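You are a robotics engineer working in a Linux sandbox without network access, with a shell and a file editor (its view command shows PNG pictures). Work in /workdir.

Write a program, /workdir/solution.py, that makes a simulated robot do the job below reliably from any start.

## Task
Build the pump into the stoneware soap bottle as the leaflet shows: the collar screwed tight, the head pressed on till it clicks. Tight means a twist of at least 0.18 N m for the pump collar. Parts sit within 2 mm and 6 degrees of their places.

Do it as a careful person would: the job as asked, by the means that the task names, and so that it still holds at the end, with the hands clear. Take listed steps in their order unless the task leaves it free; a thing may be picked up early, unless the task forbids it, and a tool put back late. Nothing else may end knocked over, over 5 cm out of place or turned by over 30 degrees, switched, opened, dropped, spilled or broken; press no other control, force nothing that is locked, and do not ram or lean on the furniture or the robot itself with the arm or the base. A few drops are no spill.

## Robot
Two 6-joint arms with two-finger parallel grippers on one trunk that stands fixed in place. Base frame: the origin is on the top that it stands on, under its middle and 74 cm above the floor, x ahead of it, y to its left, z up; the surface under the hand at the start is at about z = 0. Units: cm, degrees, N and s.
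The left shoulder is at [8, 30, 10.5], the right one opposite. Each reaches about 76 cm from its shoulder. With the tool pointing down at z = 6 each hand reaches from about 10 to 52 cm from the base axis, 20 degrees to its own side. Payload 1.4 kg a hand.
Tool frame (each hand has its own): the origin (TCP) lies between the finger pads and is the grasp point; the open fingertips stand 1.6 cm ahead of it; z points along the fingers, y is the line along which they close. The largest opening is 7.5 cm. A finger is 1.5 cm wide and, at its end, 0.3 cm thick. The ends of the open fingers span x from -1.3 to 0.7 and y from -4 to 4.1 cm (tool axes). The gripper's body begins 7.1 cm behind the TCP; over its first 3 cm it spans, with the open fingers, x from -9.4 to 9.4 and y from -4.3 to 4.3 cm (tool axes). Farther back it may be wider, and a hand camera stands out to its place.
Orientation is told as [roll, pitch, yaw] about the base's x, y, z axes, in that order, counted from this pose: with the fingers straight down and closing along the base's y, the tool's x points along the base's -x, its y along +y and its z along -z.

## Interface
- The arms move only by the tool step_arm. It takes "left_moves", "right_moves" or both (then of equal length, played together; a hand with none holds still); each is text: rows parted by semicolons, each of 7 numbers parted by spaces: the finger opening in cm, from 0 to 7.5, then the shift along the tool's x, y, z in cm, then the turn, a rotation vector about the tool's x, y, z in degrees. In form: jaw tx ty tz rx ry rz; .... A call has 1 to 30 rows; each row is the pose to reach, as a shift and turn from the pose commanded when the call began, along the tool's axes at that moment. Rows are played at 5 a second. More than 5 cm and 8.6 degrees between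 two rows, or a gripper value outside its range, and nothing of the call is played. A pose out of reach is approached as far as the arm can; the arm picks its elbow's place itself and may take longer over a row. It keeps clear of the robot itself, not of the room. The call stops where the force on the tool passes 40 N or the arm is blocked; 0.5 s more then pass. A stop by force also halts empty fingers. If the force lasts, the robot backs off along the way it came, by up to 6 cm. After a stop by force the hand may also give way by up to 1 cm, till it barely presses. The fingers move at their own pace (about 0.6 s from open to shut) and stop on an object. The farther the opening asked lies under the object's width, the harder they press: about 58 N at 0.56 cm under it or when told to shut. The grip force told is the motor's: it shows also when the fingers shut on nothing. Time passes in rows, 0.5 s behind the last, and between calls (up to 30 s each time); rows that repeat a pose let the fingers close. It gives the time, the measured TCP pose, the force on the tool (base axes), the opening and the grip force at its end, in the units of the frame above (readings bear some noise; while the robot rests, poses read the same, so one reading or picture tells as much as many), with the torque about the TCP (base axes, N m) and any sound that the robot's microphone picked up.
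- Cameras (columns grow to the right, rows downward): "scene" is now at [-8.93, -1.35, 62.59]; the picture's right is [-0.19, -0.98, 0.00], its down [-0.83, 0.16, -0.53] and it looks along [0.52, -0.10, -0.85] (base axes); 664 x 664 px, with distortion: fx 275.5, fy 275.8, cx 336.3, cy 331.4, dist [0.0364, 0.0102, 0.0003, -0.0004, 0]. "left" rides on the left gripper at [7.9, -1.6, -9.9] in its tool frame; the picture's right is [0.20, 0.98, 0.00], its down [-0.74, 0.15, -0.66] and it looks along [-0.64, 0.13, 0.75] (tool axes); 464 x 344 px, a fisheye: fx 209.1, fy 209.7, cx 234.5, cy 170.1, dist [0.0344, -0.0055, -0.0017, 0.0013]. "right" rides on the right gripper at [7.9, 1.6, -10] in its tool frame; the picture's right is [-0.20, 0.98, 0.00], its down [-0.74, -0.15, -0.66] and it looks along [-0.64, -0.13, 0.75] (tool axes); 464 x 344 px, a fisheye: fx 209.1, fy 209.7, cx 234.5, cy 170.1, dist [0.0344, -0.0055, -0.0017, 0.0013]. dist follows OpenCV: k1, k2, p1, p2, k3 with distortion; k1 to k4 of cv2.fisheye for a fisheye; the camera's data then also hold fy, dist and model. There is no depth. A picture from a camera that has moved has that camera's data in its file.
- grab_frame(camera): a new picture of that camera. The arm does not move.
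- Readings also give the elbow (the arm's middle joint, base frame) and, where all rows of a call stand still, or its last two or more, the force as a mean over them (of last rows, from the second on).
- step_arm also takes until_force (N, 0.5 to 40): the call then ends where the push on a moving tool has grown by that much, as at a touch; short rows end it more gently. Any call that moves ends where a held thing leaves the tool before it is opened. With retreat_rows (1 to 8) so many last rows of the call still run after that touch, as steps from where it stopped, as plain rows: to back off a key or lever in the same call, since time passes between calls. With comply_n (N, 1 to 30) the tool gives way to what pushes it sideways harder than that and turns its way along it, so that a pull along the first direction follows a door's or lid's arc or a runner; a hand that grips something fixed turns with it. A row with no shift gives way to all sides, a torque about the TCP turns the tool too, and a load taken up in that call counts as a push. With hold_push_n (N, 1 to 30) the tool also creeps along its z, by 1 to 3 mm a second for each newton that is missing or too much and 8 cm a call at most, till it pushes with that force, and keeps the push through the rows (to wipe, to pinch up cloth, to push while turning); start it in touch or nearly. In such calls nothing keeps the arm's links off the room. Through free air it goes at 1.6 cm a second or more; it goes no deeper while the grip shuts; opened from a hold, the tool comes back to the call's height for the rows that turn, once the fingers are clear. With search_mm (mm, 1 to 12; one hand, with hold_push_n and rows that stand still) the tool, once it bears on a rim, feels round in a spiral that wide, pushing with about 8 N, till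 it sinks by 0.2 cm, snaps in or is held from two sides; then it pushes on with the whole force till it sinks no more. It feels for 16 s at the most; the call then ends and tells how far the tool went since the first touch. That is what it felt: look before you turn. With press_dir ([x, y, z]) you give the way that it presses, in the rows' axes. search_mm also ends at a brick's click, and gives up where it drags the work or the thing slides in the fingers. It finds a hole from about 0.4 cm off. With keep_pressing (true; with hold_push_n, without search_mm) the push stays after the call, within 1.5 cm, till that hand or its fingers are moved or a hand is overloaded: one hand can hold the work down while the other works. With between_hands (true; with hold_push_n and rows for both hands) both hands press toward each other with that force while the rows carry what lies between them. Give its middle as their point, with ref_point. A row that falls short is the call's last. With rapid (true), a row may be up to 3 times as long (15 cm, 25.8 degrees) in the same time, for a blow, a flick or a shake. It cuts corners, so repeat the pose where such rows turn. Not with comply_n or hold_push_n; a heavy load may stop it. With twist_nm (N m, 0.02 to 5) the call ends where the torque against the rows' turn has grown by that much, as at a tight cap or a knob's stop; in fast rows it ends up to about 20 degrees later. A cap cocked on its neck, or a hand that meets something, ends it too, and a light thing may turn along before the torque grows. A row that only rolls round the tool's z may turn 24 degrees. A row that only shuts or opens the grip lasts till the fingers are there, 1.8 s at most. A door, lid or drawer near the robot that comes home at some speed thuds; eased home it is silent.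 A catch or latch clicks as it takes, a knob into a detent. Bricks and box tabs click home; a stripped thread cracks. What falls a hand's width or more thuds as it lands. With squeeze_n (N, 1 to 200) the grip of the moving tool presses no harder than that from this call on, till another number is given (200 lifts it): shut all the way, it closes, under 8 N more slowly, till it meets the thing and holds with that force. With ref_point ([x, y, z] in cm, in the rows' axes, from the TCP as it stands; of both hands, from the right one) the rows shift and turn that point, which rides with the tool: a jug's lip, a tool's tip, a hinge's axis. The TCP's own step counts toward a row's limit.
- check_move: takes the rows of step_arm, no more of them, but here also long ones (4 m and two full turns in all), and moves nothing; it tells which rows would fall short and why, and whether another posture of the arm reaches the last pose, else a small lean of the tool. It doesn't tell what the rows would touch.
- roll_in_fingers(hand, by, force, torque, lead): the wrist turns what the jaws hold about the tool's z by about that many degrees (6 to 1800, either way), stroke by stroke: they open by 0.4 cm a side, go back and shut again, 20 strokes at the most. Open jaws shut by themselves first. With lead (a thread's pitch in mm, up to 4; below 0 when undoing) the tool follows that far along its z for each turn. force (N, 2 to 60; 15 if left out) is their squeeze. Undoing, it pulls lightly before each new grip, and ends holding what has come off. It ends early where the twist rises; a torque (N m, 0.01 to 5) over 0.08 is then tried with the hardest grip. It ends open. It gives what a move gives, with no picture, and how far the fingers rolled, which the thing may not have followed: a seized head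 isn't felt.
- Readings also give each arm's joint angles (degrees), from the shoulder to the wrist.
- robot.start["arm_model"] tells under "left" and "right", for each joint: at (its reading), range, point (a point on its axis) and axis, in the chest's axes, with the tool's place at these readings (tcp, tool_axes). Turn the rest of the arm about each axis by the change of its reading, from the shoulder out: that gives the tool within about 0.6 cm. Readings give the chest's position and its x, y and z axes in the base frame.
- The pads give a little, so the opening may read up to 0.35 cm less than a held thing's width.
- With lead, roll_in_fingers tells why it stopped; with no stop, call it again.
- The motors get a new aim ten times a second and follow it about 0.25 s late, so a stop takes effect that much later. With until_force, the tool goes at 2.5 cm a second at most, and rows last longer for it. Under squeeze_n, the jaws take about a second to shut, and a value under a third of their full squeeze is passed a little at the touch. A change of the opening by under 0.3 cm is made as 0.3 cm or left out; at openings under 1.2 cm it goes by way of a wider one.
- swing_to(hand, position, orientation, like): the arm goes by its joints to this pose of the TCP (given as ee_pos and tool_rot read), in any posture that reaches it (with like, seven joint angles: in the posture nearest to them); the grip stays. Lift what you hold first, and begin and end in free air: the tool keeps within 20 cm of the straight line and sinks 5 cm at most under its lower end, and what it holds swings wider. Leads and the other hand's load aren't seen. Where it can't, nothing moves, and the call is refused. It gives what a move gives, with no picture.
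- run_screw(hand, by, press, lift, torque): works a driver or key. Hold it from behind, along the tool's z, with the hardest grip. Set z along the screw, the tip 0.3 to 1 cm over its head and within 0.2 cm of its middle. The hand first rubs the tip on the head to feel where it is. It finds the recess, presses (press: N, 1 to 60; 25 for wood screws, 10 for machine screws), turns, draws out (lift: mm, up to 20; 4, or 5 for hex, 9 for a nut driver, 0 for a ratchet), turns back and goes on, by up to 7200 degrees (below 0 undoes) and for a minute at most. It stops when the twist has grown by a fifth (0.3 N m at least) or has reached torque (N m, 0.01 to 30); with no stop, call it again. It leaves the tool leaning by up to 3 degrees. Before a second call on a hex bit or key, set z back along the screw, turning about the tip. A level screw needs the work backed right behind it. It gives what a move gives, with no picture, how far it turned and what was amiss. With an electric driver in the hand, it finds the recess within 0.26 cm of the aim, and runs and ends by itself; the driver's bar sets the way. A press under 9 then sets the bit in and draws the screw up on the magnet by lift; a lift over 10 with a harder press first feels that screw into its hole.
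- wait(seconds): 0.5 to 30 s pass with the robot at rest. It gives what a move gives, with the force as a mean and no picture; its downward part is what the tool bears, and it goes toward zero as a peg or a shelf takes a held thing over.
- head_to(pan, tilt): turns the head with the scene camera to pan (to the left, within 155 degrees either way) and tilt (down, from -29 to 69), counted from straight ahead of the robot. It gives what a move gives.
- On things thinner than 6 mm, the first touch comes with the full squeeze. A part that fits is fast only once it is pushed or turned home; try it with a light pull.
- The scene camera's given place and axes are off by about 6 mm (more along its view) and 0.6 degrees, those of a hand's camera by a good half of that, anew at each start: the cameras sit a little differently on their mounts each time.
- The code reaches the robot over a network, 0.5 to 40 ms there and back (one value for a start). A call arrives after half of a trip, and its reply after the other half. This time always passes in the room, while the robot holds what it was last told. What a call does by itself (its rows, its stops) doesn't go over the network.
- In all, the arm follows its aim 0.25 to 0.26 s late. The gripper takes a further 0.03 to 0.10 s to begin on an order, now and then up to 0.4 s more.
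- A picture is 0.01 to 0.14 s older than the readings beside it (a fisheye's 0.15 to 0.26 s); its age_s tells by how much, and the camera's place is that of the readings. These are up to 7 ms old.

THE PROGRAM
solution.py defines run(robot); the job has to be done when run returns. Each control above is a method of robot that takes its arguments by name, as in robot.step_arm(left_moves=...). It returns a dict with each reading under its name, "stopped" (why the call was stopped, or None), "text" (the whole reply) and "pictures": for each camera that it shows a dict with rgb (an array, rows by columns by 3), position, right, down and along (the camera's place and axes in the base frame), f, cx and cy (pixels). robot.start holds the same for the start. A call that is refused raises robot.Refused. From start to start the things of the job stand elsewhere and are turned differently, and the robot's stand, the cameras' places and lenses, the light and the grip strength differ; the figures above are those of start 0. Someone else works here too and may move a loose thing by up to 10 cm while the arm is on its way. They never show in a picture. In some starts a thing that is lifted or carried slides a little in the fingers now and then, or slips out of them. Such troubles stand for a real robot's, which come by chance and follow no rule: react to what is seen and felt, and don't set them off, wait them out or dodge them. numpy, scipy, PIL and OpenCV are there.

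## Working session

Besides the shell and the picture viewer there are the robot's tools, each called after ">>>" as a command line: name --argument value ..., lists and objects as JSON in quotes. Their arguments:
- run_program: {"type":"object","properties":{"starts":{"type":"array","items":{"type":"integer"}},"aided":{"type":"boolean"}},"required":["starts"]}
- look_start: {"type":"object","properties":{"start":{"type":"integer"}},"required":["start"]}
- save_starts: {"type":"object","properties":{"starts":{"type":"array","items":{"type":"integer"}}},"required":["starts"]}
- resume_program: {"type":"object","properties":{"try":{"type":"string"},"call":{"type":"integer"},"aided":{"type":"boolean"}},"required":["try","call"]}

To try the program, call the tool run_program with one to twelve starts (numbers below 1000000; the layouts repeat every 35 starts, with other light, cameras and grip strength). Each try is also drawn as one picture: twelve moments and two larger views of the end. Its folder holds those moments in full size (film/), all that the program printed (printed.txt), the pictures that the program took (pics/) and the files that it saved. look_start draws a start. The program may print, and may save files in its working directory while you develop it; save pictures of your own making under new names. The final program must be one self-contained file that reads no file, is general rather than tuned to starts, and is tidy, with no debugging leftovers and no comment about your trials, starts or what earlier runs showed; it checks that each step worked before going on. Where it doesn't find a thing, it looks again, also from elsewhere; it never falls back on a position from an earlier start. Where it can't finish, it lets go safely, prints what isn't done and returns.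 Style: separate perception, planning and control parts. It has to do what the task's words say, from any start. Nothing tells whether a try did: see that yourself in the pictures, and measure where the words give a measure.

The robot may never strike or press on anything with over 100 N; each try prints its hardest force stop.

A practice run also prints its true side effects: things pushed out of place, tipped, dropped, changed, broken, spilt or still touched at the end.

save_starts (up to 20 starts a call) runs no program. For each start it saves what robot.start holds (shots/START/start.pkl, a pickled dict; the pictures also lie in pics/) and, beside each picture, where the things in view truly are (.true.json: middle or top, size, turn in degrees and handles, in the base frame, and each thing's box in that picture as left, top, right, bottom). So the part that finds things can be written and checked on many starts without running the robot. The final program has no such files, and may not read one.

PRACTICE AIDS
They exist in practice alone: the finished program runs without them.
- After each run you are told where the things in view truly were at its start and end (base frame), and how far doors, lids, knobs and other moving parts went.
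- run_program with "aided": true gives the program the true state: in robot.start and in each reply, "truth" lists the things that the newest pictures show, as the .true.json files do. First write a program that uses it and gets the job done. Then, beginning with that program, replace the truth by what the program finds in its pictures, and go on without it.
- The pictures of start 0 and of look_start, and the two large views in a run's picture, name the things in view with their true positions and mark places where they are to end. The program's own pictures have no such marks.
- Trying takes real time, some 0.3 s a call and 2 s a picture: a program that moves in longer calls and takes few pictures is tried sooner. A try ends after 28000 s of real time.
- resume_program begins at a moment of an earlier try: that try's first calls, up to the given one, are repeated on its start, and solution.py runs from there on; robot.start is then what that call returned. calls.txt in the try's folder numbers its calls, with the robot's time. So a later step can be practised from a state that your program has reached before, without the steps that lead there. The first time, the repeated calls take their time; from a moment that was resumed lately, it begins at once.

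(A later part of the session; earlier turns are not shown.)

View /workdir/tmp/v.png

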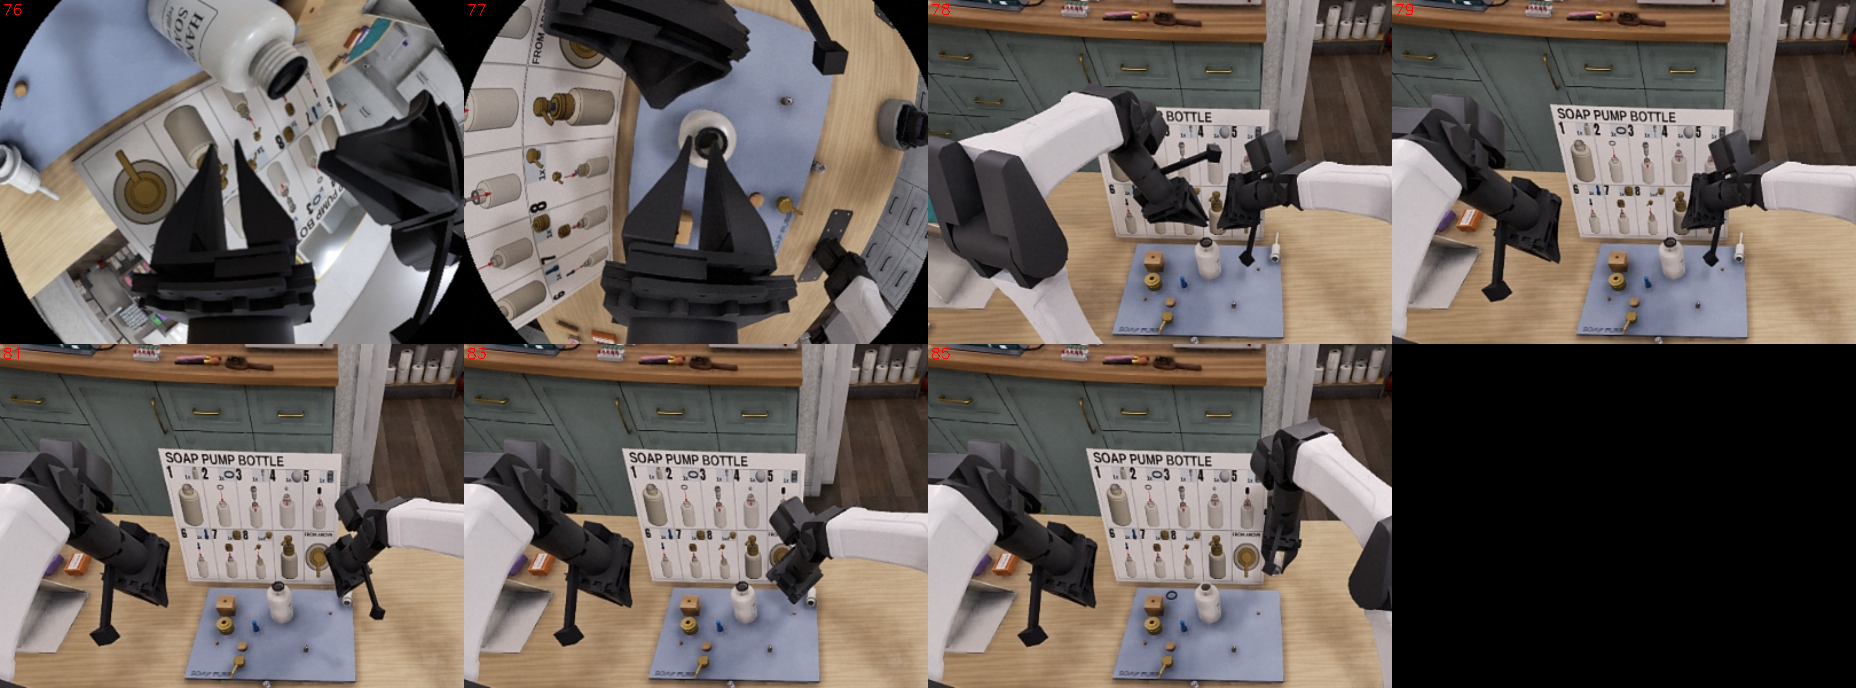

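```bash
cd /workdir && cat tmp/st.py; cat src/40_planning.py src/42_survey.py
```

```text
import sys,pickle,glob,os
os.makedirs('/tmp/w',exist_ok=True);os.chdir('/tmp/w')
for f in sorted(glob.glob('/workdir/src/*.py'))+['/workdir/dev/harness.py']: exec(compile(open(f).read(),f,'exec'))
class R: start={}
def load(run,call):
    return restore(R,'/workdir/runs/%s/state_%d.pkl'%(run,call))
def fits(run): return pickle.load(open('/workdir/runs/%s/trace.pkl'%run,'rb'))['fits']


# ======================================================================================
# PLANNING 1: what is in the way, routes round it, and places to look from
# ======================================================================================


class Room:
    """All that is known to stand on the table."""

    FLOOR_ALLOWANCE = 0.3  # the fingers may come this much nearer to what things rest on

    def __init__(self, board):
        self.board = board
        self.fixtures = [Thing(kind, board.pose @ pose([*at, BOARD_TOP]), spread(0, 0)) for kind, at in FIXTURES]
        self.things = {}
        self.built, self.steadied = ["bottle"], None
        self.leaflet = board.pose @ pose([17.5, 0, 0], rot_y(20))

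    def expect_on_peg(self, kind):
        self.things[kind.name] = Thing(kind, pose(apply(self.board.pose, PEG_SEATS[kind])))

    def obstacles(self, skip=()):
        return [thing for thing in (*self.fixtures, *self.things.values()) if thing not in skip]

    def floor(self, points):
        """Height of the board or the table under these points."""
        return BOARD_TOP * (np.abs(apply(inverse(self.board.pose), points)[..., :2]) < BOARD_HALF).all(-1)

    def clearance(self, spheres, skip=()):
        centres, radii = spheres[:, :3], spheres[:, 3]
        gaps = np.minimum(centres[:, 2], self.board.distance(centres)) + self.FLOOR_ALLOWANCE * (radii < 1.5)
        gaps = np.minimum(gaps, -apply(inverse(self.leaflet), centres)[:, 0])
        gaps = np.minimum(gaps, np.hypot(centres[:, 0], centres[:, 1]) - 5.5)
        gaps = np.minimum(gaps, np.maximum(47 - np.abs(centres[:, 1]), centres[:, 2] - 28))
        foot = np.hypot(centres[:, 0] - 6, np.abs(centres[:, 1]) - 30)
        gaps = np.minimum(gaps, np.maximum(foot - 7.5, centres[:, 2] - 15))
        least = (gaps - radii).min()
        for thing in self.obstacles(skip):
            middle = apply(thing.pose, thing.kind.middle)
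            near = np.linalg.norm(centres - middle, axis=1) - radii - thing.kind.radius < min(least, 4)
            if near.any():
                least = min(least, (thing.distance(centres[near]) - radii[near]).min())
        return min(least, 4)


def spheres_apart(a, b):
    return (cdist(a[:, :3], b[:, :3]) - a[:, 3:] - b[:, 3]).min()


class Planner:
    """Finds postures and routes. Joint angles here are true ones, not readings."""

    def __init__(self, room, arms):
        self.room, self.arms = room, arms
        self.random = np.random.default_rng(0)

    def margin(self, hand, q):
        """Degrees to the nearest end of a joint's range."""
        return -99.0 if q is None else joint_margin(q - self.arms[hand].calibration.values[12:18])

    def joints(self, hand, tool, margin=2.0):
        q = backward(hand, inverse(self.arms[hand].base) @ tool)
        return q if self.margin(hand, q) >= margin else None

    def clearance(self, hand, q, gap=None, skip=(), others=None, loaded=True):
        """The least distance of an arm from anything; others are figures in place of the other arm."""
        arm = self.arms[hand]
        figure = arm.figure(q, gap, loaded)
        least = min(self.room.clearance(figure.spheres, (arm.held, *skip)),
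                    spheres_apart(figure.spheres[:-len(figure.links)], figure.upper_arm[:-1]))
        for other in [self.arms[OTHER[hand]].standing] if others is None else others:
            if least > 0:
                least = min(least, spheres_apart(figure.spheres, np.vstack([other.spheres, other.upper_arm])) - 0.8)
        return least

    def crowding(self, hand, q):
        """A cost for coming near anything with more than the fingertips."""
        arm = self.arms[hand]
        spheres = Figure(hand, arm.base, q, 3).spheres
        return max(0, 1.8 - self.room.clearance(spheres[spheres[:, 3] > 0.7], [arm.held]))

    def route(self, hand, goal, need=2.0):
        """Joint angles to pass on the way to goal, or None. Near its ends a route may be as tight as they are."""
        start = self.arms[hand].angles

        def lowest(q):
            spheres = self.arms[hand].figure(q).spheres
            return (spheres[:, 2] - spheres[:, 3]).min()

        ends = np.array([start, goal])
        tight = np.array([min(self.clearance(hand, end), need) - 0.25 for end in ends])
        low = np.array([lowest(end) - 0.5 for end in ends])

        def roomy(q):
            away = sweep(q - ends)
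            return (lowest(q) >= min(3.2 * need, *(low + 0.12 * away))
                    and self.clearance(hand, q) >= min(need, *(tight + 0.06 * away)))

        def open_way(a, b):
            shares = np.linspace(0, 1, int(sweep(b - a) / 2.0) + 3)[1:-1]
            return all(roomy(a + share * (b - a)) for share in self.random.permutation(shares))

        if open_way(start, goal):
            return [goal]
        trees = [[start]], [[goal]]
        for attempt in range(400):
            share = np.clip(self.random.uniform(-0.3, 1.3), 0, 1)
            scatter = self.random.uniform(0.2, 1) * min(28, 7 + attempt / 5)
            via = start + (goal - start) * share + scatter * (self.random.normal(size=6) - [0, 0.8, 0.8, 0, 0, 0])
            if self.margin(hand, via) < 3 or via[2] < STRETCHED or not roomy(via):
                continue
            ways = []
            for tree in trees:
                near = [tree[0], *sorted(tree[1:], key=lambda way: np.abs(way[-1] - via).sum())[:2]]
                way = next((way + [via] for way in near if open_way(way[-1], via)), None)
                if way:
                    tree.append(way)
                    ways.append(way)
            if len(ways) == 2:
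                return ways[0][1:] + ways[1][-2::-1]
        return None

    def _posture_looking(self, hand, eye, target):
        """A random posture with the camera at eye and the target in the free part of its picture."""
        mount = self.arms[hand].calibration.mount
        ray = mount[:3, :3] @ rot_y(self.random.uniform(-28, 28)) @ rot_x(self.random.uniform(8, 28)) @ UP
        sight = unit(target - eye)
        turn = rot(sight * self.random.uniform(-180, 180)) @ rot_between(ray, sight)
        return self.joints(hand, pose(eye - turn @ mount[:3, 3], turn), 4)

    def lookouts(self, hand, target, distances, elevations, need=1.5, count=25, tries=1500, avoid=None):
        """Up to count postures, each with its camera's place, that look at a target. They keep
        clear of the other arm: as it stands, or else in all the figures given."""
        found = []
        for _ in range(tries):
            way = rot_z(self.random.uniform(-180, 180)) @ rot_y(-self.random.uniform(*elevations))
            eye = target + way[:, 0] * self.random.uniform(*distances)
            q = self._posture_looking(hand, eye, target)
            if q is not None and q[2] > STRETCHED and self.clearance(hand, q, others=avoid) >= need:
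                found.append((q, eye))
                if len(found) == count:
                    break
        return found

    def view(self, hand, q, points, screens=()):
        """Which points the camera of a hand in this posture would show."""
        figure = self.arms[hand].figure(q)
        camera = figure.tool @ self.arms[hand].calibration.mount
        rays = unit(apply(inverse(camera), points))
        seen = (np.abs(rays[:, 1]) < 0.66) & (rays[:, 2] > 0.55)
        for screen in (figure, *screens):
            seen &= ~screen.hides(camera[:3, 3], points)
        return seen

    def post(self, hand, mouth, tall, figures, berth):
        """A posture from which a hand watches, from the side, how the other one (in these figures)
        brings a part that tall to the mouth; or None. If it can, it keeps berth away from that one."""
        worker = self.arms[OTHER[hand]]
        ring = mouth + np.array([rot_z(turn)[:, 0] * 0.9 + UP * z for turn in range(0, 360, 45)
                                 for z in (-0.5, 0, 0.6, 0.6 * tall)])
        own = unit(((figures[-1].tool @ worker.calibration.mount)[:3, 3] - mouth) * [1, 1, 0])

        def worth(spot):
            q, eye = spot
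            sight, spheres = unit(eye - mouth), self.arms[hand].figure(q).spheres
            apart = min(spheres_apart(spheres, figure.spheres) for figure in figures)
            return ((0.2 + abs(np.cross(own, sight)[2])) * (1 - sight[2] ** 2) / max(11, np.linalg.norm(eye - mouth))
                    * self.view(hand, q, ring, figures[-1:]).mean() ** 3 * min(1, apart / berth) ** 4
                    / (1 + sweep(q - self.arms[hand].angles) / 400))

        spots = self.lookouts(hand, mouth + UP * tall / 4, (9 + tall / 2, 15 + tall / 2), (10, 45), 2.2, 30, 2500, figures)
        spots += self.lookouts(hand, mouth + UP * tall / 4, (15, 26), (10, 60), 2.2, 31 - len(spots), 1500, figures)
        return max(spots, key=worth)[0] if spots else None

    @staticmethod
    def rest(hand):
        return backward(hand, pose([27, 31 * SIDE[hand], 19], tool_axes(-12 * SIDE[hand], 22)))


def survey_postures(planner, hand, count):
    """Postures from which a hand's camera shows its side of the table from several directions."""
    room, arm = planner.room, planner.arms[hand]
    grid = np.stack(np.meshgrid(np.arange(-22, 18, 3.0), SIDE[hand] * np.arange(-8, 29, 3.0), [1.5]), -1)
    spots = apply(room.board.pose, grid.reshape(-1, 3))
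    options = []
    for _ in range(10):
        for spot in planner.random.permutation(spots)[:14]:
            for q, eye in planner.lookouts(hand, spot, (19, 28), (45, 85), need=3.5, count=1, tries=25):
                figure = arm.figure(q, 1.0)
                if figure.tool[2, 3] < 9:
                    continue
                rays = (spots - eye) @ (figure.tool @ arm.calibration.mount)[:3, :3]
                seen = (np.abs(unit(rays)[:, 1]) < 0.66) & (unit(rays)[:, 2] > 0.55) & ~figure.hides(eye, spots)
                for thing in room.obstacles():
                    seen &= ~thing.hides(eye, spots + UP)
                options.append((q, seen * np.minimum(1, (eye[2] * 24 / (rays ** 2).sum(1))), unit(eye - spots)))
        if len(options) > 70:
            break
    chosen, covered = [], np.zeros(len(spots))

    def gain(option):
        novelty = np.min([np.ones(len(spots))] + [np.maximum(np.linalg.norm(option[2] - old[2], axis=1) / 0.5,
                                                             old[1] == 0) for old in chosen], axis=0)
        return option[1] * novelty

    while options and len(chosen) < count:
        best = options.pop(int(np.argmax([gain(option) @ np.exp(-covered) for option in options])))
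        covered += gain(best)
        chosen.append(best)
    order = [arm.angles]
    while chosen:
        order.append(chosen.pop(int(np.argmin([np.abs(option[0] - order[-1]).max() for option in chosen])))[0])
    return order[1:]
```

```bash
cd /workdir && cat src/20_shapes.py src/31_kinds.py
```

```text
# ======================================================================================
# MODELS: the shapes of the things and of the gripper
# ======================================================================================


class Lathe:
    """A solid of revolution about the z axis of `frame`. The profile lists (radius, height)
    corners, going out along the bottom, up the outside and back in along the top. The corners
    numbered in `creases` show as an edge even where both their faces are seen."""

    CELL, BORDER = 0.02, 0.6

    def __init__(self, profile, frame=None, creases=()):
        self.frame, self.creases = np.eye(4) if frame is None else frame, creases
        self.corners = np.array(profile, float)
        along = unit(np.roll(self.corners, -1, 0) - self.corners)
        self.faces = np.stack([along[:, 1], -along[:, 0]], 1)
        self.low = np.array([0, self.corners[:, 1].min() - self.BORDER])
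        self.high = self.corners.max(0) + self.BORDER
        width, height = ((self.high - self.low) / self.CELL).astype(int) + 2
        inside = np.zeros((height, width), np.uint8)
        cv2.fillPoly(inside, [np.round((self.corners - self.low) / self.CELL).astype(np.int32)], 1)
        self.table = self.CELL * (cv2.distanceTransform(1 - inside, cv2.DIST_L2, 5)
                                  - cv2.distanceTransform(inside, cv2.DIST_L2, 5) + inside)

    def distance(self, points):
        p = apply(inverse(self.frame), points)
        flat = np.stack([np.hypot(p[..., 0], p[..., 1]), p[..., 2]], -1)
        near = np.clip(flat, self.low, self.high)
        cell = np.round((near - self.low) / self.CELL).astype(int)
        return self.table[cell[..., 1], cell[..., 0]] + np.linalg.norm(flat - near, axis=-1)

    def shell(self):
        """Points spread over the surface."""
        rings = [start + share * (end - start) for start, end in zip(self.corners, np.roll(self.corners, -1, 0))
                 for share in np.arange(0, 1, 1 / (1 + int(np.linalg.norm(end - start) / 1.2)))]
        points = np.vstack([[rot_z(turn)[:, 0] * r + UP * z for turn in np.arange(0, 360, 90 / (1 + int(r * 2)))]
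                            for r, z in rings])
        return apply(self.frame, points[np.unique((points / 0.3).round(), axis=0, return_index=True)[1]])

    def outline(self, eye, step):
        """Points where the solid ends as seen from eye, and the outward normals there."""
        eye = apply(inverse(self.frame), eye)
        reach, towards = np.hypot(eye[0], eye[1]) + 1e-9, np.arctan2(eye[1], eye[0])
        rows = [np.zeros((0, 5))]
        for i, (r, z) in enumerate(self.corners):
            before, after = self.faces[i - 1], self.faces[i]
            if r > 0 and before[0] * after[1] > before[1] * after[0]:
                turn = np.linspace(-np.pi, np.pi, max(8, int(2 * np.pi * r / step)), endpoint=False)
                view = np.stack([reach * np.cos(turn) - r, np.full_like(turn, eye[2] - z)], 1)
                a, b = view @ before, view @ after
                normal = unit(np.sign(a)[:, None] * (a[:, None] * after - b[:, None] * before))
                shown = (a * b < 0) | (np.minimum(a, b) > 0) & (i in self.creases)
                rows.append(np.column_stack([np.tile([r, z], (len(turn), 1)), normal, turn])[shown])
            end = self.corners[(i + 1) % len(self.corners)]
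            if after[0] > 0.05:
                cosine = (after[0] * r + after[1] * (z - eye[2])) / (after[0] * reach)
                count = int(np.linalg.norm(end - [r, z]) / step + 0.5)
                if abs(cosine) < 1 and count:
                    line = [r, z] + (np.arange(count)[:, None] + 0.5) / count * (end - [r, z])
                    rows += [np.column_stack([line, np.tile([*after, side * np.arccos(cosine)], (count, 1))])
                             for side in (-1, 1)]
        r, z, out, up, turn = np.vstack(rows).T
        c, s = np.cos(turn + towards), np.sin(turn + towards)
        return (apply(self.frame, np.stack([r * c, r * s, z], 1)),
                np.stack([out * c, out * s, up], 1) @ self.frame[:3, :3].T)


class Hull:
    """The convex solid round some corners."""

    def __init__(self, corners):
        self.corners = np.array(corners, float)
        hull = ConvexHull(self.corners)
        self.planes = np.unique(hull.equations.round(6), axis=0)
        self.edges = [(self.corners[np.delete(hull.simplices[i], k)], hull.equations[[i, j]])
                      for i, row in enumerate(hull.neighbors) for k, j in enumerate(row) if i < j]

    def distance(self, points):
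        return (points @ self.planes[:, :3].T + self.planes[:, 3]).max(-1)

    def shell(self):
        return self.corners

    def hides(self, eye, points, swell):
        start = self.planes[:, :3] @ eye + self.planes[:, 3] - swell
        rate = (points - eye) @ self.planes[:, :3].T + 1e-9
        cut = -start / rate
        return np.where(rate < 0, cut, 0).max(-1) < np.where(rate > 0, cut, 1).min(-1)

    def outline(self, eye, step):
        points, normals = [np.zeros((0, 3))], [np.zeros((0, 3))]
        for (start, end), planes in self.edges:
            a, b = planes[:, :3] @ eye + planes[:, 3]
            if a * b < 0:
                count = max(1, int(np.linalg.norm(end - start) / step))
                points.append(start + (np.arange(count)[:, None] + 0.5) / count * (end - start))
                normals.append(np.tile(unit(abs(b) * planes[0, :3] + abs(a) * planes[1, :3]), (count, 1)))
        return np.vstack(points), np.vstack(normals)


def loft(*sections):
    """The hull of rectangles, each given as (z, low x, high x, low y, high y)."""
    return Hull([(x, y, z) for z, x0, x1, y0, y1 in sections for x in (x0, x1) for y in (y0, y1)])


BOARD_HALF, BOARD_TOP, BOARD_BEVEL = np.array([14.0, 20.0]), 1.2, 0.3


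class Slab:
    """The work board: x across its depth, y along its width, with rounded edges."""

    def distance(self, points):
        d = np.abs(points - UP * BOARD_TOP / 2) - [*BOARD_HALF, BOARD_TOP / 2] + BOARD_BEVEL
        return np.linalg.norm(np.maximum(d, 0), axis=-1) + np.minimum(d.max(-1), 0) - BOARD_BEVEL

    def shell(self):
        return np.array([[*-BOARD_HALF, 0], [*BOARD_HALF, BOARD_TOP]])

    def outline(self, eye, step):
        points, normals = [], []
        for axis, sign in ((0, 1), (0, -1), (1, 1), (1, -1)):
            out, along = np.eye(3)[axis] * sign, np.eye(3)[1 - axis]
            spine = out * (BOARD_HALF[axis] - BOARD_BEVEL) + UP * (BOARD_TOP - BOARD_BEVEL)
            if eye @ out > BOARD_HALF[axis]:
                spine[2] = BOARD_BEVEL - 0.08
            normal = unit(np.cross(along, eye - spine))
            normal *= np.sign(normal @ out)
            run = np.arange(1 - BOARD_HALF[1 - axis], BOARD_HALF[1 - axis] - 0.9, max(step, 0.6))
            points.append(spine + BOARD_BEVEL * normal + run[:, None] * along)
            normals.append(np.tile(normal, (len(run), 1)))
        return np.vstack(points), np.vstack(normals)


def rod(start, end, radius, count):
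    """Spheres (x, y, z, radius) along a line."""
    return np.column_stack([np.linspace(start, end, count), np.full(count, radius)])


def finger_spheres():
    rows = []
    for z, back in ((1.45, -0.7), (1.05, -1.1), (0.6, -1.55), (0.1, -2.0), (-0.5, -2.6), (-1.2, -3.3),
                    (-2.0, -4.1), (-2.9, -5.1), (-3.9, -7.0), (-5.2, -9.7)):
        r = np.interp(z, [-4.5, -1.0, 1.4], [1.05, 0.36, 0.15])
        rows.append(rod([back + r, r, z], [0.68 - r, r, z], r, int((0.68 - back) / max(0.45, 1.3 * r)) + 1))
    return np.vstack(rows)


FINGER_SPHERES = finger_spheres()
FINGER_TIP = [(1.38, -0.43, 0.65, 0, 0.29), (-1.0, -2.56, 0.65, 0.05, 0.69)]
FINGER_ROOT = [(-1.0, -2.56, 0.65, 0.05, 0.69), (-4.0, -5.25, 0.65, 0.26, 1.87)]
FINGER_HULLS = [loft(*FINGER_TIP), loft(*FINGER_ROOT, (-5.7, -9.5, 0.65, 0.3, 2.25))]
FOREARM_RADII = [4.2, 5.4, 5.8, 5.8, 5.6, 5.0, 4.2]
PALM_HULL = loft((-5.5, -9.7, 0.7, -4.6, 4.6), (-8.6, -9.7, 0.7, -4.6, 4.6))


def gripper_spheres(hand, gap):
    finger = FINGER_SPHERES + [0, gap / 2, 0, 0]
    wide = max(4.4, gap / 2 + 2.3) - 1.5
    camera = [7.9, -1.6 * SIDE[hand], -10.7]
    return np.vstack([finger, finger * [1, -1, 1, 1], rod([-4.4, 0, -9.5], [-4.4, 0, -18], 3.1, 4),
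                      *[rod([x, -wide, -6.9], [x, wide, -6.9], 1.9, 4) for x in (-8, -5.7, -3.4, -1.1)],
                      rod([0, 0, -11.6], camera, 0.8, 6), [[*camera, 1.7]]])


class Figure:
    """An arm as it stands at joint angles q, as spheres; `load` adds spheres in the tool's frame."""

    def __init__(self, hand, base, q, gap, load=None):
        points, axes, tool = chain(hand, q)
        points, axes = apply(base, points), axes @ base[:3, :3].T
        self.tool, self.gap = base @ tool, gap
        hand_part = gripper_spheres(hand, gap)
        if load is not None:
            hand_part = np.vstack([load, hand_part])
        hand_part[:, :3] = apply(self.tool, hand_part[:, :3])
        self.links = np.vstack([rod(points[4] + axes[4] * 3.5, points[4] + axes[4] * 6.5, 3.5, 2),
                                rod(points[2], points[3], FOREARM_RADII, 7), rod(points[3], points[4], 3.6, 3)[1:]])
        self.spheres = np.vstack([hand_part, self.links])
        self.upper_arm = rod(points[1], points[2], 5.0, 6)

    def hides(self, eye, points, margin=0.0):
        local_eye, local = apply(inverse(self.tool), eye), apply(inverse(self.tool), points)
        swell = margin * np.linalg.norm(local_eye)
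        hidden = PALM_HULL.hides(local_eye, local, 0.1 + swell)
        for flip in ([1, 1, 1], [1, -1, 1]):
            for hull in FINGER_HULLS:
                hidden |= hull.hides(local_eye * flip - [0, self.gap / 2, 0],
                                     local * flip - [0, self.gap / 2, 0], 0.06 + swell)
        bulky = np.vstack([self.spheres[self.spheres[:, 3] > 2], self.spheres[-12:-11], self.upper_arm])
        bulky = bulky[np.linalg.norm(bulky[:, :3] - eye, axis=1) > bulky[:, 3] + 0.5]
        ahead = unit(points - eye) @ (bulky[:, :3] - eye).T
        crossed = (((bulky[:, :3] - eye) ** 2).sum(1) - ahead ** 2 < (bulky[:, 3] + swell) ** 2) & (ahead > 0)
        return hidden | (crossed & (ahead < np.linalg.norm(points - eye, axis=-1, keepdims=True))).any(-1)


def soft(value, width):
    """0 well below zero, 1 well above it."""
    return 0.5 + 0.5 * np.tanh(value / width)


def blueness(rgb):
    return np.log((rgb[..., 2] + 8) / (rgb[..., 0] + 8))


def any_borders(inner, outer):
    return 1.0


def board_borders(inner, outer):
    return (soft(blueness(inner) + 0.03, 0.06) * soft(-0.08 - blueness(outer), 0.06)
            * soft(blueness(inner) - blueness(outer) - 0.25, 0.08)
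            * soft(np.minimum(inner.max(-1), outer.max(-1)) - 50, 10))


def black_borders(inner, outer):
    return soft(outer.max(-1) / (inner.max(-1) + 10) - 1.35, 0.15) * soft(120 - inner.max(-1), 15)


def white_borders(inner, outer):
    return soft(0.3 - np.abs(blueness(inner) + 0.05), 0.05) * soft(inner.max(-1) - 30, 12)


def blue_borders(inner, outer):
    return soft(blueness(inner) - 0.45, 0.1) * soft(blueness(inner) - blueness(outer) - 0.15, 0.08)


def brass_borders(inner, outer):
    return soft(-0.1 - blueness(inner), 0.1) * soft(blueness(outer) - blueness(inner), 0.15)


def wood_borders(inner, outer):
    return soft(-0.25 - blueness(inner), 0.08) * soft(blueness(outer) - blueness(inner) - 0.2, 0.1)


class Kind:
    """What is known of a thing: its solids, and how its edges look."""

    def __init__(self, name, solids, borders, contrast=0.5, opaque=True):
        self.name, self.solids, self.borders, self.contrast, self.opaque = name, solids, borders, contrast, opaque
        self.shell = np.vstack([solid.shell() for solid in solids])
        self.middle = (self.shell.min(0) + self.shell.max(0)) / 2
        self.radius = np.linalg.norm(self.shell - self.middle, axis=1).max() + 0.1


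def tube(start, end, radius):
    """A closed cylinder between two points."""
    start, end = np.array(start, float), np.array(end, float)
    length = np.linalg.norm(end - start)
    return Lathe([(0, 0), (radius, 0), (radius, length), (0, length)], pose(start, rot_between(UP, end - start)))


BOARD = Kind("board", [Slab()], board_borders, 0.2)
BOTTLE = Kind("bottle", [Lathe([(0, 0), (2.75, 0), (2.9, 0.15), (2.9, 8.0), (2.77, 8.45), (2.3, 8.76), (1.47, 8.82),
                                (1.47, 10.35), (1.42, 10.4), (1.14, 10.4), (1.14, 6), (0, 6)], creases=[9])],
              white_borders)
GASKET = Kind("gasket", [Lathe([(1.1, 0), (1.41, 0), (1.46, 0.05), (1.46, 0.22), (1.41, 0.27), (1.1, 0.27)])],
              black_borders)
BARREL = Kind("barrel", [Lathe([(0, 0), (0.3, 0), (0.3, 5.12), (1.07, 5.81), (1.07, 9.7), (1.455, 9.7), (1.455, 10),
                                (1.065, 10), (1.065, 10.79), (0.82, 10.79), (0.82, 7.1), (0, 7.1)], creases=[9])],
              white_borders, 0.3)
BALL = Kind("ball", [Lathe([(0.6 * np.sin(a), -0.6 * np.cos(a)) for a in np.linspace(0, np.pi, 13)])], any_borders)
SPRING = Kind("spring", [tube([0, 0, 0], [0, 0, 2.2], 0.72)], any_borders, opaque=False)
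PISTON = Kind("piston", [Lathe([(0, 0), (0.7, 0), (0.745, 0.05), (0.745, 0.9), (0.7, 0.96), (0.49, 0.96), (0.49, 3.54),
                                (0.45, 3.58), (0, 3.58)])], blue_borders)
COLLAR = Kind("collar", [Lathe([(1.57, 0), (1.88, 0), (1.88, 2.56), (1.83, 2.61), (1.27, 2.61), (1.27, 2.93),
                                (0.56, 2.93), (0.56, 2.3), (1.57, 2.3)], creases=[6])], brass_borders)
HEAD = Kind("head", [Lathe([(0.52, 0), (0.85, 0), (0.85, 0.96), (1.16, 0.96), (1.28, 1.08), (1.28, 2.02), (1.1, 2.2),
                            (0, 2.2), (0, 0.95), (0.52, 0.95)]),
                     tube([1.1, 0, 1.63], [3.75, 0, 1.63], 0.32), tube([3.65, 0, 1.66], [4.2, 0, 1.25], 0.32)],
            brass_borders)


def finger_pair(gap):
    return Kind("fingers", [loft(*[(z, x0, x1, side * (y0 + gap / 2), side * (y1 + gap / 2))
                                   for z, x0, x1, y0, y1 in sections])
                            for side in (1, -1) for sections in (FINGER_TIP, FINGER_ROOT)], black_borders, 0.3)


def peg(radius, height):
    return Kind("peg", [tube([0, 0, 0], [0, 0, height], radius)], wood_borders)


BLOCK = Kind("block", [loft((0, -2, 2, -2, 2), (3.6, -2, 2, -2, 2))], wood_borders)
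PEG_SEATS = {GASKET: (-5.5, 7.5, 2.12), BALL: (-6.0, -8.0, 2.95)}  # on the board, as are the fixtures' places
FIXTURES = [(BLOCK, (6, 13)), (peg(1.12, 0.9), PEG_SEATS[GASKET][:2]), (peg(0.6, 1.15), PEG_SEATS[BALL][:2]),
            (peg(0.42, 0.82), (-4.5, 14)), (peg(0.42, 0.6), (5.5, -14))]
```

```bash
cd /workdir && cat src/44_grasps.py
```

```text
# ======================================================================================
# PLANNING 2: the steps of the leaflet, and how to take hold of each part for them
# ======================================================================================

PAD = np.array([0.05, 0, 1.0])  # the middle of a fingertip
PAD_CORNERS = np.array([[0.65, 0, 1.6], [-0.55, 0, 1.6]])


def backed(tool, distance):
    return tool @ pose([0, 0, -distance])


class Pinch:
    """A grip across a part at some height on it. The fingers come from its top (or from its
    bottom) and reach past that height by `overhang`; a shallow grip, of something that lies flat,
    is made with their blunt corners. Across a rubber ring they shut no further than `jaw`.
    A ring that is taken by its wall has its axis `aside` from between them."""

    def __init__(self, height, width, overhang, squeeze, from_below=False, jaw=0.0, aside=0.0):
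        self.point, self.width, self.overhang = UP * height, width, overhang
        self.squeeze, self.jaw, self.aside = squeeze, jaw, aside
        self.frame, self.shallow = pose(self.point, rot_x(180 * from_below)), overhang < 0.1

    def hold(self, spin, lean):
        """The tool's pose in the part's frame."""
        axes = tool_axes(spin, lean)
        down = -axes[2]
        pad = PAD_CORNERS[1] if self.shallow else PAD + UP * max(0, 0.6 - 0.36 * self.width)
        pad = pad + down * (((PAD_CORNERS - pad) @ down).max() - self.overhang)
        return self.frame @ pose(-axes @ (pad + [0, self.aside, 0]), axes)


class Step:
    """A part's way into the bottle. Heights are those of its origin over the bottle's foot.

    pinches: the grips for putting it in, the best first; spare: a grip that leaves room for those.
    guide: the thing that it is lined up with. gates: where it is lined up on the way down, as
    (height, point of the part to centre, tolerance). rim: where it meets a tight opening, if any."""

    def __init__(self, kind, pinches, spare, guide, gates, rim, release, seat):
        self.kind, self.name, self.pinches, self.pinch, self.spare = kind, kind.name, pinches, pinches[0], spare
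        self.guide, self.gates, self.rim, self.release, self.seat = guide, gates, rim, release, seat


HOVER = 0.5  # a part is lined up this far over a tight opening
STEPS = [
    Step(GASKET, [Pinch(0.14, 0.36, 0.07, 3, aside=1.24), Pinch(0.14, 2.92, 0.38, 3, jaw=2.62)],
         Pinch(0.14, 0.36, 0.45, 3, True, aside=1.24), "bottle", [(11.7, 0, 0.3), (10.76, 0, 0.08)], None, 10.76, 10.43),
    Step(BARREL, [Pinch(9.85, 2.9, 0.55, 15)], Pinch(7.2, 2.14, 0.8, 15, True), "bottle",
         [(12.3, 0, 0.4), (5.5, 5.5, 0.15), (3.8, 6.6, 0.15)], None, 2.2, 1.0),
    Step(BALL, [Pinch(0, 1.2, 0.4, 6)], Pinch(0, 1.2, 0.3, 6, True), "barrel",
         [(13.5, 0, 0.4), (12.5, 0, 0.2)], None, 12.5, 7.6),
    Step(SPRING, [Pinch(1.7, 1.45, 0.55, 4)], Pinch(0.45, 1.45, 0.5, 4, True), "barrel",
         [(13.2, 0, 0.35)], (11.79, 0, 0.07), 11.0, 8.3),
    Step(PISTON, [Pinch(3.0, 0.98, 0.8, 10)], Pinch(0.45, 1.49, 0.5, 10, True), "barrel",
         [(13.2, 0, 0.35)], (11.79, 0, 0.06), 10.75, 10.45),
    Step(COLLAR, [Pinch(1.6, 3.76, 0.85, 20)], Pinch(0.6, 3.76, 0.6, 20, True), "piston",
         [(15.3, 0, 0.35), (13.0, 2.3, 0.3)], (11.75, 2.3, 0.06), 10.7, 10.14),
    Step(HEAD, [Pinch(1.6, 2.56, 0.6, 20)], Pinch(0.42, 1.7, 0.45, 20, True), "piston",
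         [(15.4, 0, 0.3)], (14.0, 0, 0.06), 13.0, 13.0)]
COLLAR_TIGHT, THREAD_PITCH = 9.22, 0.3
BODY_PINCH = Pinch(6, 5.8, 0.6, 28)

Way = namedtuple("Way", "cost hand pinch hold opening rise")
Handover = namedtuple("Handover", "cost pinch hold place")
Strokes = namedtuple("Strokes", "cost hand lean spin angle")


class Grasps:
    """Chooses hand, direction and lean of a grip so that both ends of a carry are within reach."""

    SPINS, LEANS = np.arange(0, 360, 15), np.arange(-120, 121, 7.5)

    def __init__(self, planner):
        self.planner, self.room, self.arms = planner, planner.room, planner.arms

    def strain(self, hand, tools, gap, skip=(), need=0.35):
        """How awkward the worst of these poses is; infinite if one can't be taken."""
        postures = [self.planner.joints(hand, tool, 3) for tool in tools]
        if any(q is None for q in postures):
            return np.inf
        worst = 0
        for q in postures:
            room = self.planner.clearance(hand, q, gap, skip, others=(), loaded=False)
            if room < need:
                return np.inf
            worst = max(worst, max(0, 12 - self.planner.margin(hand, q)) / 6 + max(0, -42 - q[2]) / 8
                        + 4 * max(0, need + 0.35 - room) + self.planner.crowding(hand, q))
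        return worst

    @staticmethod
    def fits(hand, kind, pinch, hold):
        """Whether the fingers can shut on a part without meeting it anywhere else."""
        part, give = Thing(kind, inverse(hold)), 0.22 * bool(pinch.aside)

        def room(gap):
            spheres = gripper_spheres(hand, gap)
            return (part.distance(spheres[:, :3]) - spheres[:, 3]).min() + give

        return apply(part.pose, pinch.point)[2] < 1.55 and room(pinch.width) > -0.06 and room(pinch.width + 1.2) > 0.25

    def taking(self, hand, thing, pinch, hold, cost, need):
        """The way to take a part with this hold, or None. For lack of room a grip from the part's side
        may be a shallower one, and a grip from its end may be off the middle of the pads."""
        endwise = abs(hold[2, 2])
        shifts = [(0, 0, 0)] + [(0, 0, -0.22)] * int(endwise < 0.5) + [(0.38, 0, 0), (-0.38, 0, 0)] * int(endwise > 0.85 and need < 0.1)
        ways = (self._taking(hand, thing, pinch, hold @ pose(shift), cost + any(shift), need) for shift in shifts)
        return next(filter(None, ways), None)

    def _taking(self, hand, thing, pinch, hold, cost, need):
        tool = thing.pose @ hold
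        if tool[2, 2] > -0.4 or self.planner.joints(hand, tool, 3) is None or not self.fits(hand, thing.kind, pinch, hold):
            return None
        top = apply(thing.pose, thing.kind.shell)[:, 2].max()
        rise = max(2.2, top - apply(tool, PAD_CORNERS)[:, 2].min() + 1.2)
        cost += abs(tool[2, 1]) * 4 + angle_between(tool[:3, 2], -UP) / 90
        for spare, narrow in ((1.3, 0), (0.8, 1.0)):
            opening = pinch.width + spare
            spheres = gripper_spheres(hand, opening)
            if (thing.distance(apply(shifted(tool, UP * 0.25 * rise), spheres[:, :3])) - spheres[:, 3]).min() < 0.1:
                continue
            strain = self.strain(hand, [shifted(tool, UP * rise * share) for share in (0, 0.4, 1)], opening, [thing], need)
            for hover in rise + np.arange(0, 5, 1.5) if strain < np.inf else ():
                if self.strain(hand, [shifted(tool, UP * hover)], opening, need=0.5) < np.inf:
                    return Way(cost + strain + narrow, hand, pinch, hold, opening, hover)
        return None

    def fitting(self, hand, step, hold):
        """The least strain of bringing a part held thus into the bottle, and the part's turn for it."""
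        foot = self.room.things["bottle"].position
        heights = step.release + 0.7, step.gates[0][0] + 1.5
        return min((self.strain(hand, [pose(foot + UP * z, rot_z(spin)) @ hold for z in heights],
                                step.pinch.width + 1, [self.room.things[step.name]]), spin)
                   for spin in self.SPINS - heading(-hold[:3, 1]) + 90)

    def _fittings(self, hand, step, pinch):
        return {lean: self.fitting(hand, step, pinch.hold(0, lean))[0] if abs(lean) <= 90 else np.inf
                for lean in self.LEANS}

    def way(self, step, thing):
        """The best way to take a loose part, with less room to spare if it has to be; or None.
        Either end of a lying spring may count as its top."""
        lies = [thing.pose]
        if thing.kind is SPRING and abs(thing.axis[2]) < 0.5:
            lies.append(thing.pose @ pose(2 * SPRING.middle, rot_x(180)))
        for need, detour in ((0.35, np.inf), (0.08, np.inf), (0.35, 20), (-0.15, 20)):
            options = []
            for lie in lies:
                thing.pose = lie
                options.append((self._way(step, thing, need, detour), lie))
            way, thing.pose = min(options, key=lambda option: option[0].cost if option[0] else np.inf)
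            if way:
                return way
        return None

    def _way(self, step, thing, need, detour):
        """Straight into the bottle if it can be, else by a handover, or at the cost of a detour by another spot."""
        best = None
        for pinch in step.pinches:
            for hand in SIDE:
                for (lean, strain), spin in itertools.product(self._fittings(hand, step, pinch).items(), self.SPINS):
                    way = strain < np.inf and self.taking(hand, thing, pinch, pinch.hold(spin, lean), strain, need)
                    if way and (best is None or way.cost < best.cost):
                        best = way
            if best and best.cost < 5.5:
                return best
        spares = [self.taking(hand, thing, pinch, pinch.hold(spin, lean), 3 if pinch is step.spare else 6, need)
                  for hand, pinch, lean, spin in itertools.product(SIDE, (step.spare, *step.pinches), self.LEANS, self.SPINS)]
        for way in sorted(filter(None, spares), key=lambda way: way.cost)[:12]:
            if best and best.cost < way.cost:
                break
            plan = self.handover(step, way.hand, way.pinch, way.hold)
            further = plan.cost if plan else detour
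            if way.cost + further < (best.cost if best else np.inf):
                best = way._replace(cost=way.cost + further)
                if further < 2.5:
                    break
        return best

    def handover(self, step, giver, grip, hold):
        """How the other hand can take a part over in the air, by its other end or its other wall; or None."""
        pinches = [pinch for pinch in (step.pinch, step.spare) if pinch is not grip or pinch.aside]
        return next(filter(None, (self._handover(step, giver, grip, hold, pinch) for pinch in pinches)), None)

    def _handover(self, step, giver, grip, hold, pinch):
        taker = OTHER[giver]
        fittings = dict.fromkeys(self.LEANS, 0) if pinch is step.spare else self._fittings(taker, step, pinch)

        def gripper(hand, tool, gap):
            spheres = gripper_spheres(hand, gap)
            return np.column_stack([apply(tool, spheres[:, :3]), 1.25 * spheres[:, 3]])

        giving, options = np.vstack([gripper(giver, hold, grip.width + gap) for gap in (0, 0.8)]), []
        for lean, spin in itertools.product(self.LEANS, self.SPINS):
            new = pinch.hold(spin, lean)
            if fittings[lean] < np.inf and self.fits(taker, step.kind, pinch, new):
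                apart = min(spheres_apart(giving, gripper(taker, new, pinch.width + gap)) for gap in (0, 1.2))
                if apart > 0.15:
                    options.append((fittings[lean] + 6 * max(0, 0.55 - apart), new))
        options, best, random = sorted(options, key=lambda option: option[0])[:40], None, self.planner.random
        held = [self.room.things[step.name]]
        for _ in range(2500 if options else 0):
            axes = tool_axes(random.uniform(0, 360), random.uniform(0, 100)) @ rot_z(random.uniform(0, 360))
            tool = pose(random.uniform([20, -14, 10], [40, 14, 24]), axes)
            if self.planner.joints(giver, tool, 8) is None:
                continue
            place, giving = tool @ inverse(hold), None
            for cost, new in (options[i] for i in random.permutation(len(options))[:12]):
                cost += tool[2, 3] / 25
                if best and cost > best.cost or self.planner.joints(taker, place @ new, 8) is None:
                    continue
                giving = self.strain(giver, [tool, backed(tool, 4)], grip.width, held, 3) if giving is None else giving
                cost += giving + self.strain(taker, [place @ new, backed(place @ new, 4)], pinch.width + 1, held, 3)
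                if cost < (best.cost if best else np.inf) and self._arms_apart({giver: tool, taker: place @ new}):
                    best = Handover(cost, pinch, new, place)
            if best and best.cost < options[0][0] + 0.9:
                break
        return best

    def _arms_apart(self, tools):
        a, b = (self.arms[hand].figure(self.planner.joints(hand, tool)) for hand, tool in tools.items())
        return min(spheres_apart(a.links, b.spheres), spheres_apart(b.links, a.spheres)) > 2.5

    def setting_down(self, hand, thing):
        """The tool's pose that has a held part on a free spot of the board, upright if it can stand."""
        random, best = self.planner.random, (np.inf, None)
        for attempt in range(600):
            lie = rot_y(90) @ rot_z(random.uniform(0, 360)) if thing.kind is BARREL or attempt > 300 else np.eye(3)
            at = pose(apply(self.room.board.pose, random.uniform(-1, 1, 3) * [9, 15, 0]), rot_z(random.uniform(0, 360)) @ lie)
            tool = at @ inverse(thing.seat)
            points = np.vstack([apply(at, thing.kind.shell), apply(tool, PAD_CORNERS)])
            lift = UP * (BOARD_TOP + 0.1 - points[:, 2].min())
            if min(other.distance(points + lift).min() for other in self.room.obstacles([thing])) > 3:
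                cost = self.strain(hand, [shifted(tool, lift + UP * z) for z in (0, 4)], self.arms[hand].gap + 1, [thing], 0.3)
                best = min(best, (cost, shifted(tool, lift)), key=lambda option: option[0])
            if best[0] < 1.5 + attempt / 60:
                break
        return best[1]

    def _collar_grips(self, hand, step, lean):
        """For each direction from which a hand can grip the collar: the strain and the joint angles."""
        collar, table = self.room.things[step.name], {}
        for spin in self.SPINS:
            tool = pose(collar.position) @ step.pinch.hold(spin, lean)
            low = shifted(tool, UP * (COLLAR_TIGHT - apply(inverse(self.room.things["bottle"].pose), collar.position)[2]))
            strain = self.strain(hand, [low, backed(tool, 4)], step.pinch.width + 1.3, need=0.3)
            if strain < np.inf:
                table[spin] = strain, self.planner.joints(hand, tool, -5)
        return table

    def _strokes(self, hand, step, lean, longest):
        table = self._collar_grips(hand, step, lean)
        for spin, (worst, here) in table.items():
            for angle in range(15, longest + 1, 15):
                strain, there = table.get((spin - angle) % 360, (np.inf, here + 99))
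                if np.abs(there - here).max() > 40:
                    break
                worst, here = max(worst, strain), there
                yield Strokes(worst + 2 * longest / angle, hand, lean, spin, angle)

    def spinning(self, step):
        """The best way to run the collar down from above, in long strokes; or None."""
        plans = [plan for hand in SIDE for lean in self.LEANS[abs(self.LEANS) < 50]
                 for plan in self._strokes(hand, step, lean, 120)]
        return min(plans, key=lambda plan: plan.cost + abs(plan.lean) / 15, default=None)

    def tightening(self, step):
        """Short strokes for one hand, and the pose in which the other holds the bottle against them; or None."""
        foot, collar = self.room.things["bottle"].position, self.room.things[step.name].position
        best = np.inf, None
        for hand, holder in OTHER.items():
            holds = []
            for height, lean, spin in itertools.product((5.5, 7.0), np.arange(-85, 86, 10), self.SPINS):
                axes = tool_axes(spin, lean)
                tool = pose(foot + UP * height - axes @ PAD, axes)
                strain = self.strain(holder, [tool, backed(tool, 5)], 7.5, need=0.45)
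                if strain < np.inf:
                    spheres = self.arms[holder].figure(self.planner.joints(holder, tool), 7.0).spheres
                    holds.append((strain, tool, spheres[spheres[:, 3] > 0.3]))
            holds.sort(key=lambda hold: hold[0])
            plans = [plan for lean in np.arange(-80, 81, 10) for plan in self._strokes(hand, step, lean, 30)]
            for plan in sorted(plans):
                if not holds or plan.cost + holds[0][0] > best[0]:
                    break
                tools = [pose(collar) @ step.pinch.hold(plan.spin - turn, plan.lean) for turn in (0, plan.angle)]
                swept = np.vstack([self.arms[hand].figure(self.planner.joints(hand, tool, -5), 5).spheres
                                   for tool in (*tools, *[backed(tool, 4) for tool in tools])])
                for strain, tool, spheres in holds:
                    if plan.cost + strain > best[0]:
                        break
                    apart = spheres_apart(swept, spheres)
                    cost = plan.cost + strain + 2 * max(0, 2.2 - apart)
                    if apart > 1.2 and cost < best[0]:
                        best = cost, (plan, tool)
        return best[1]
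```

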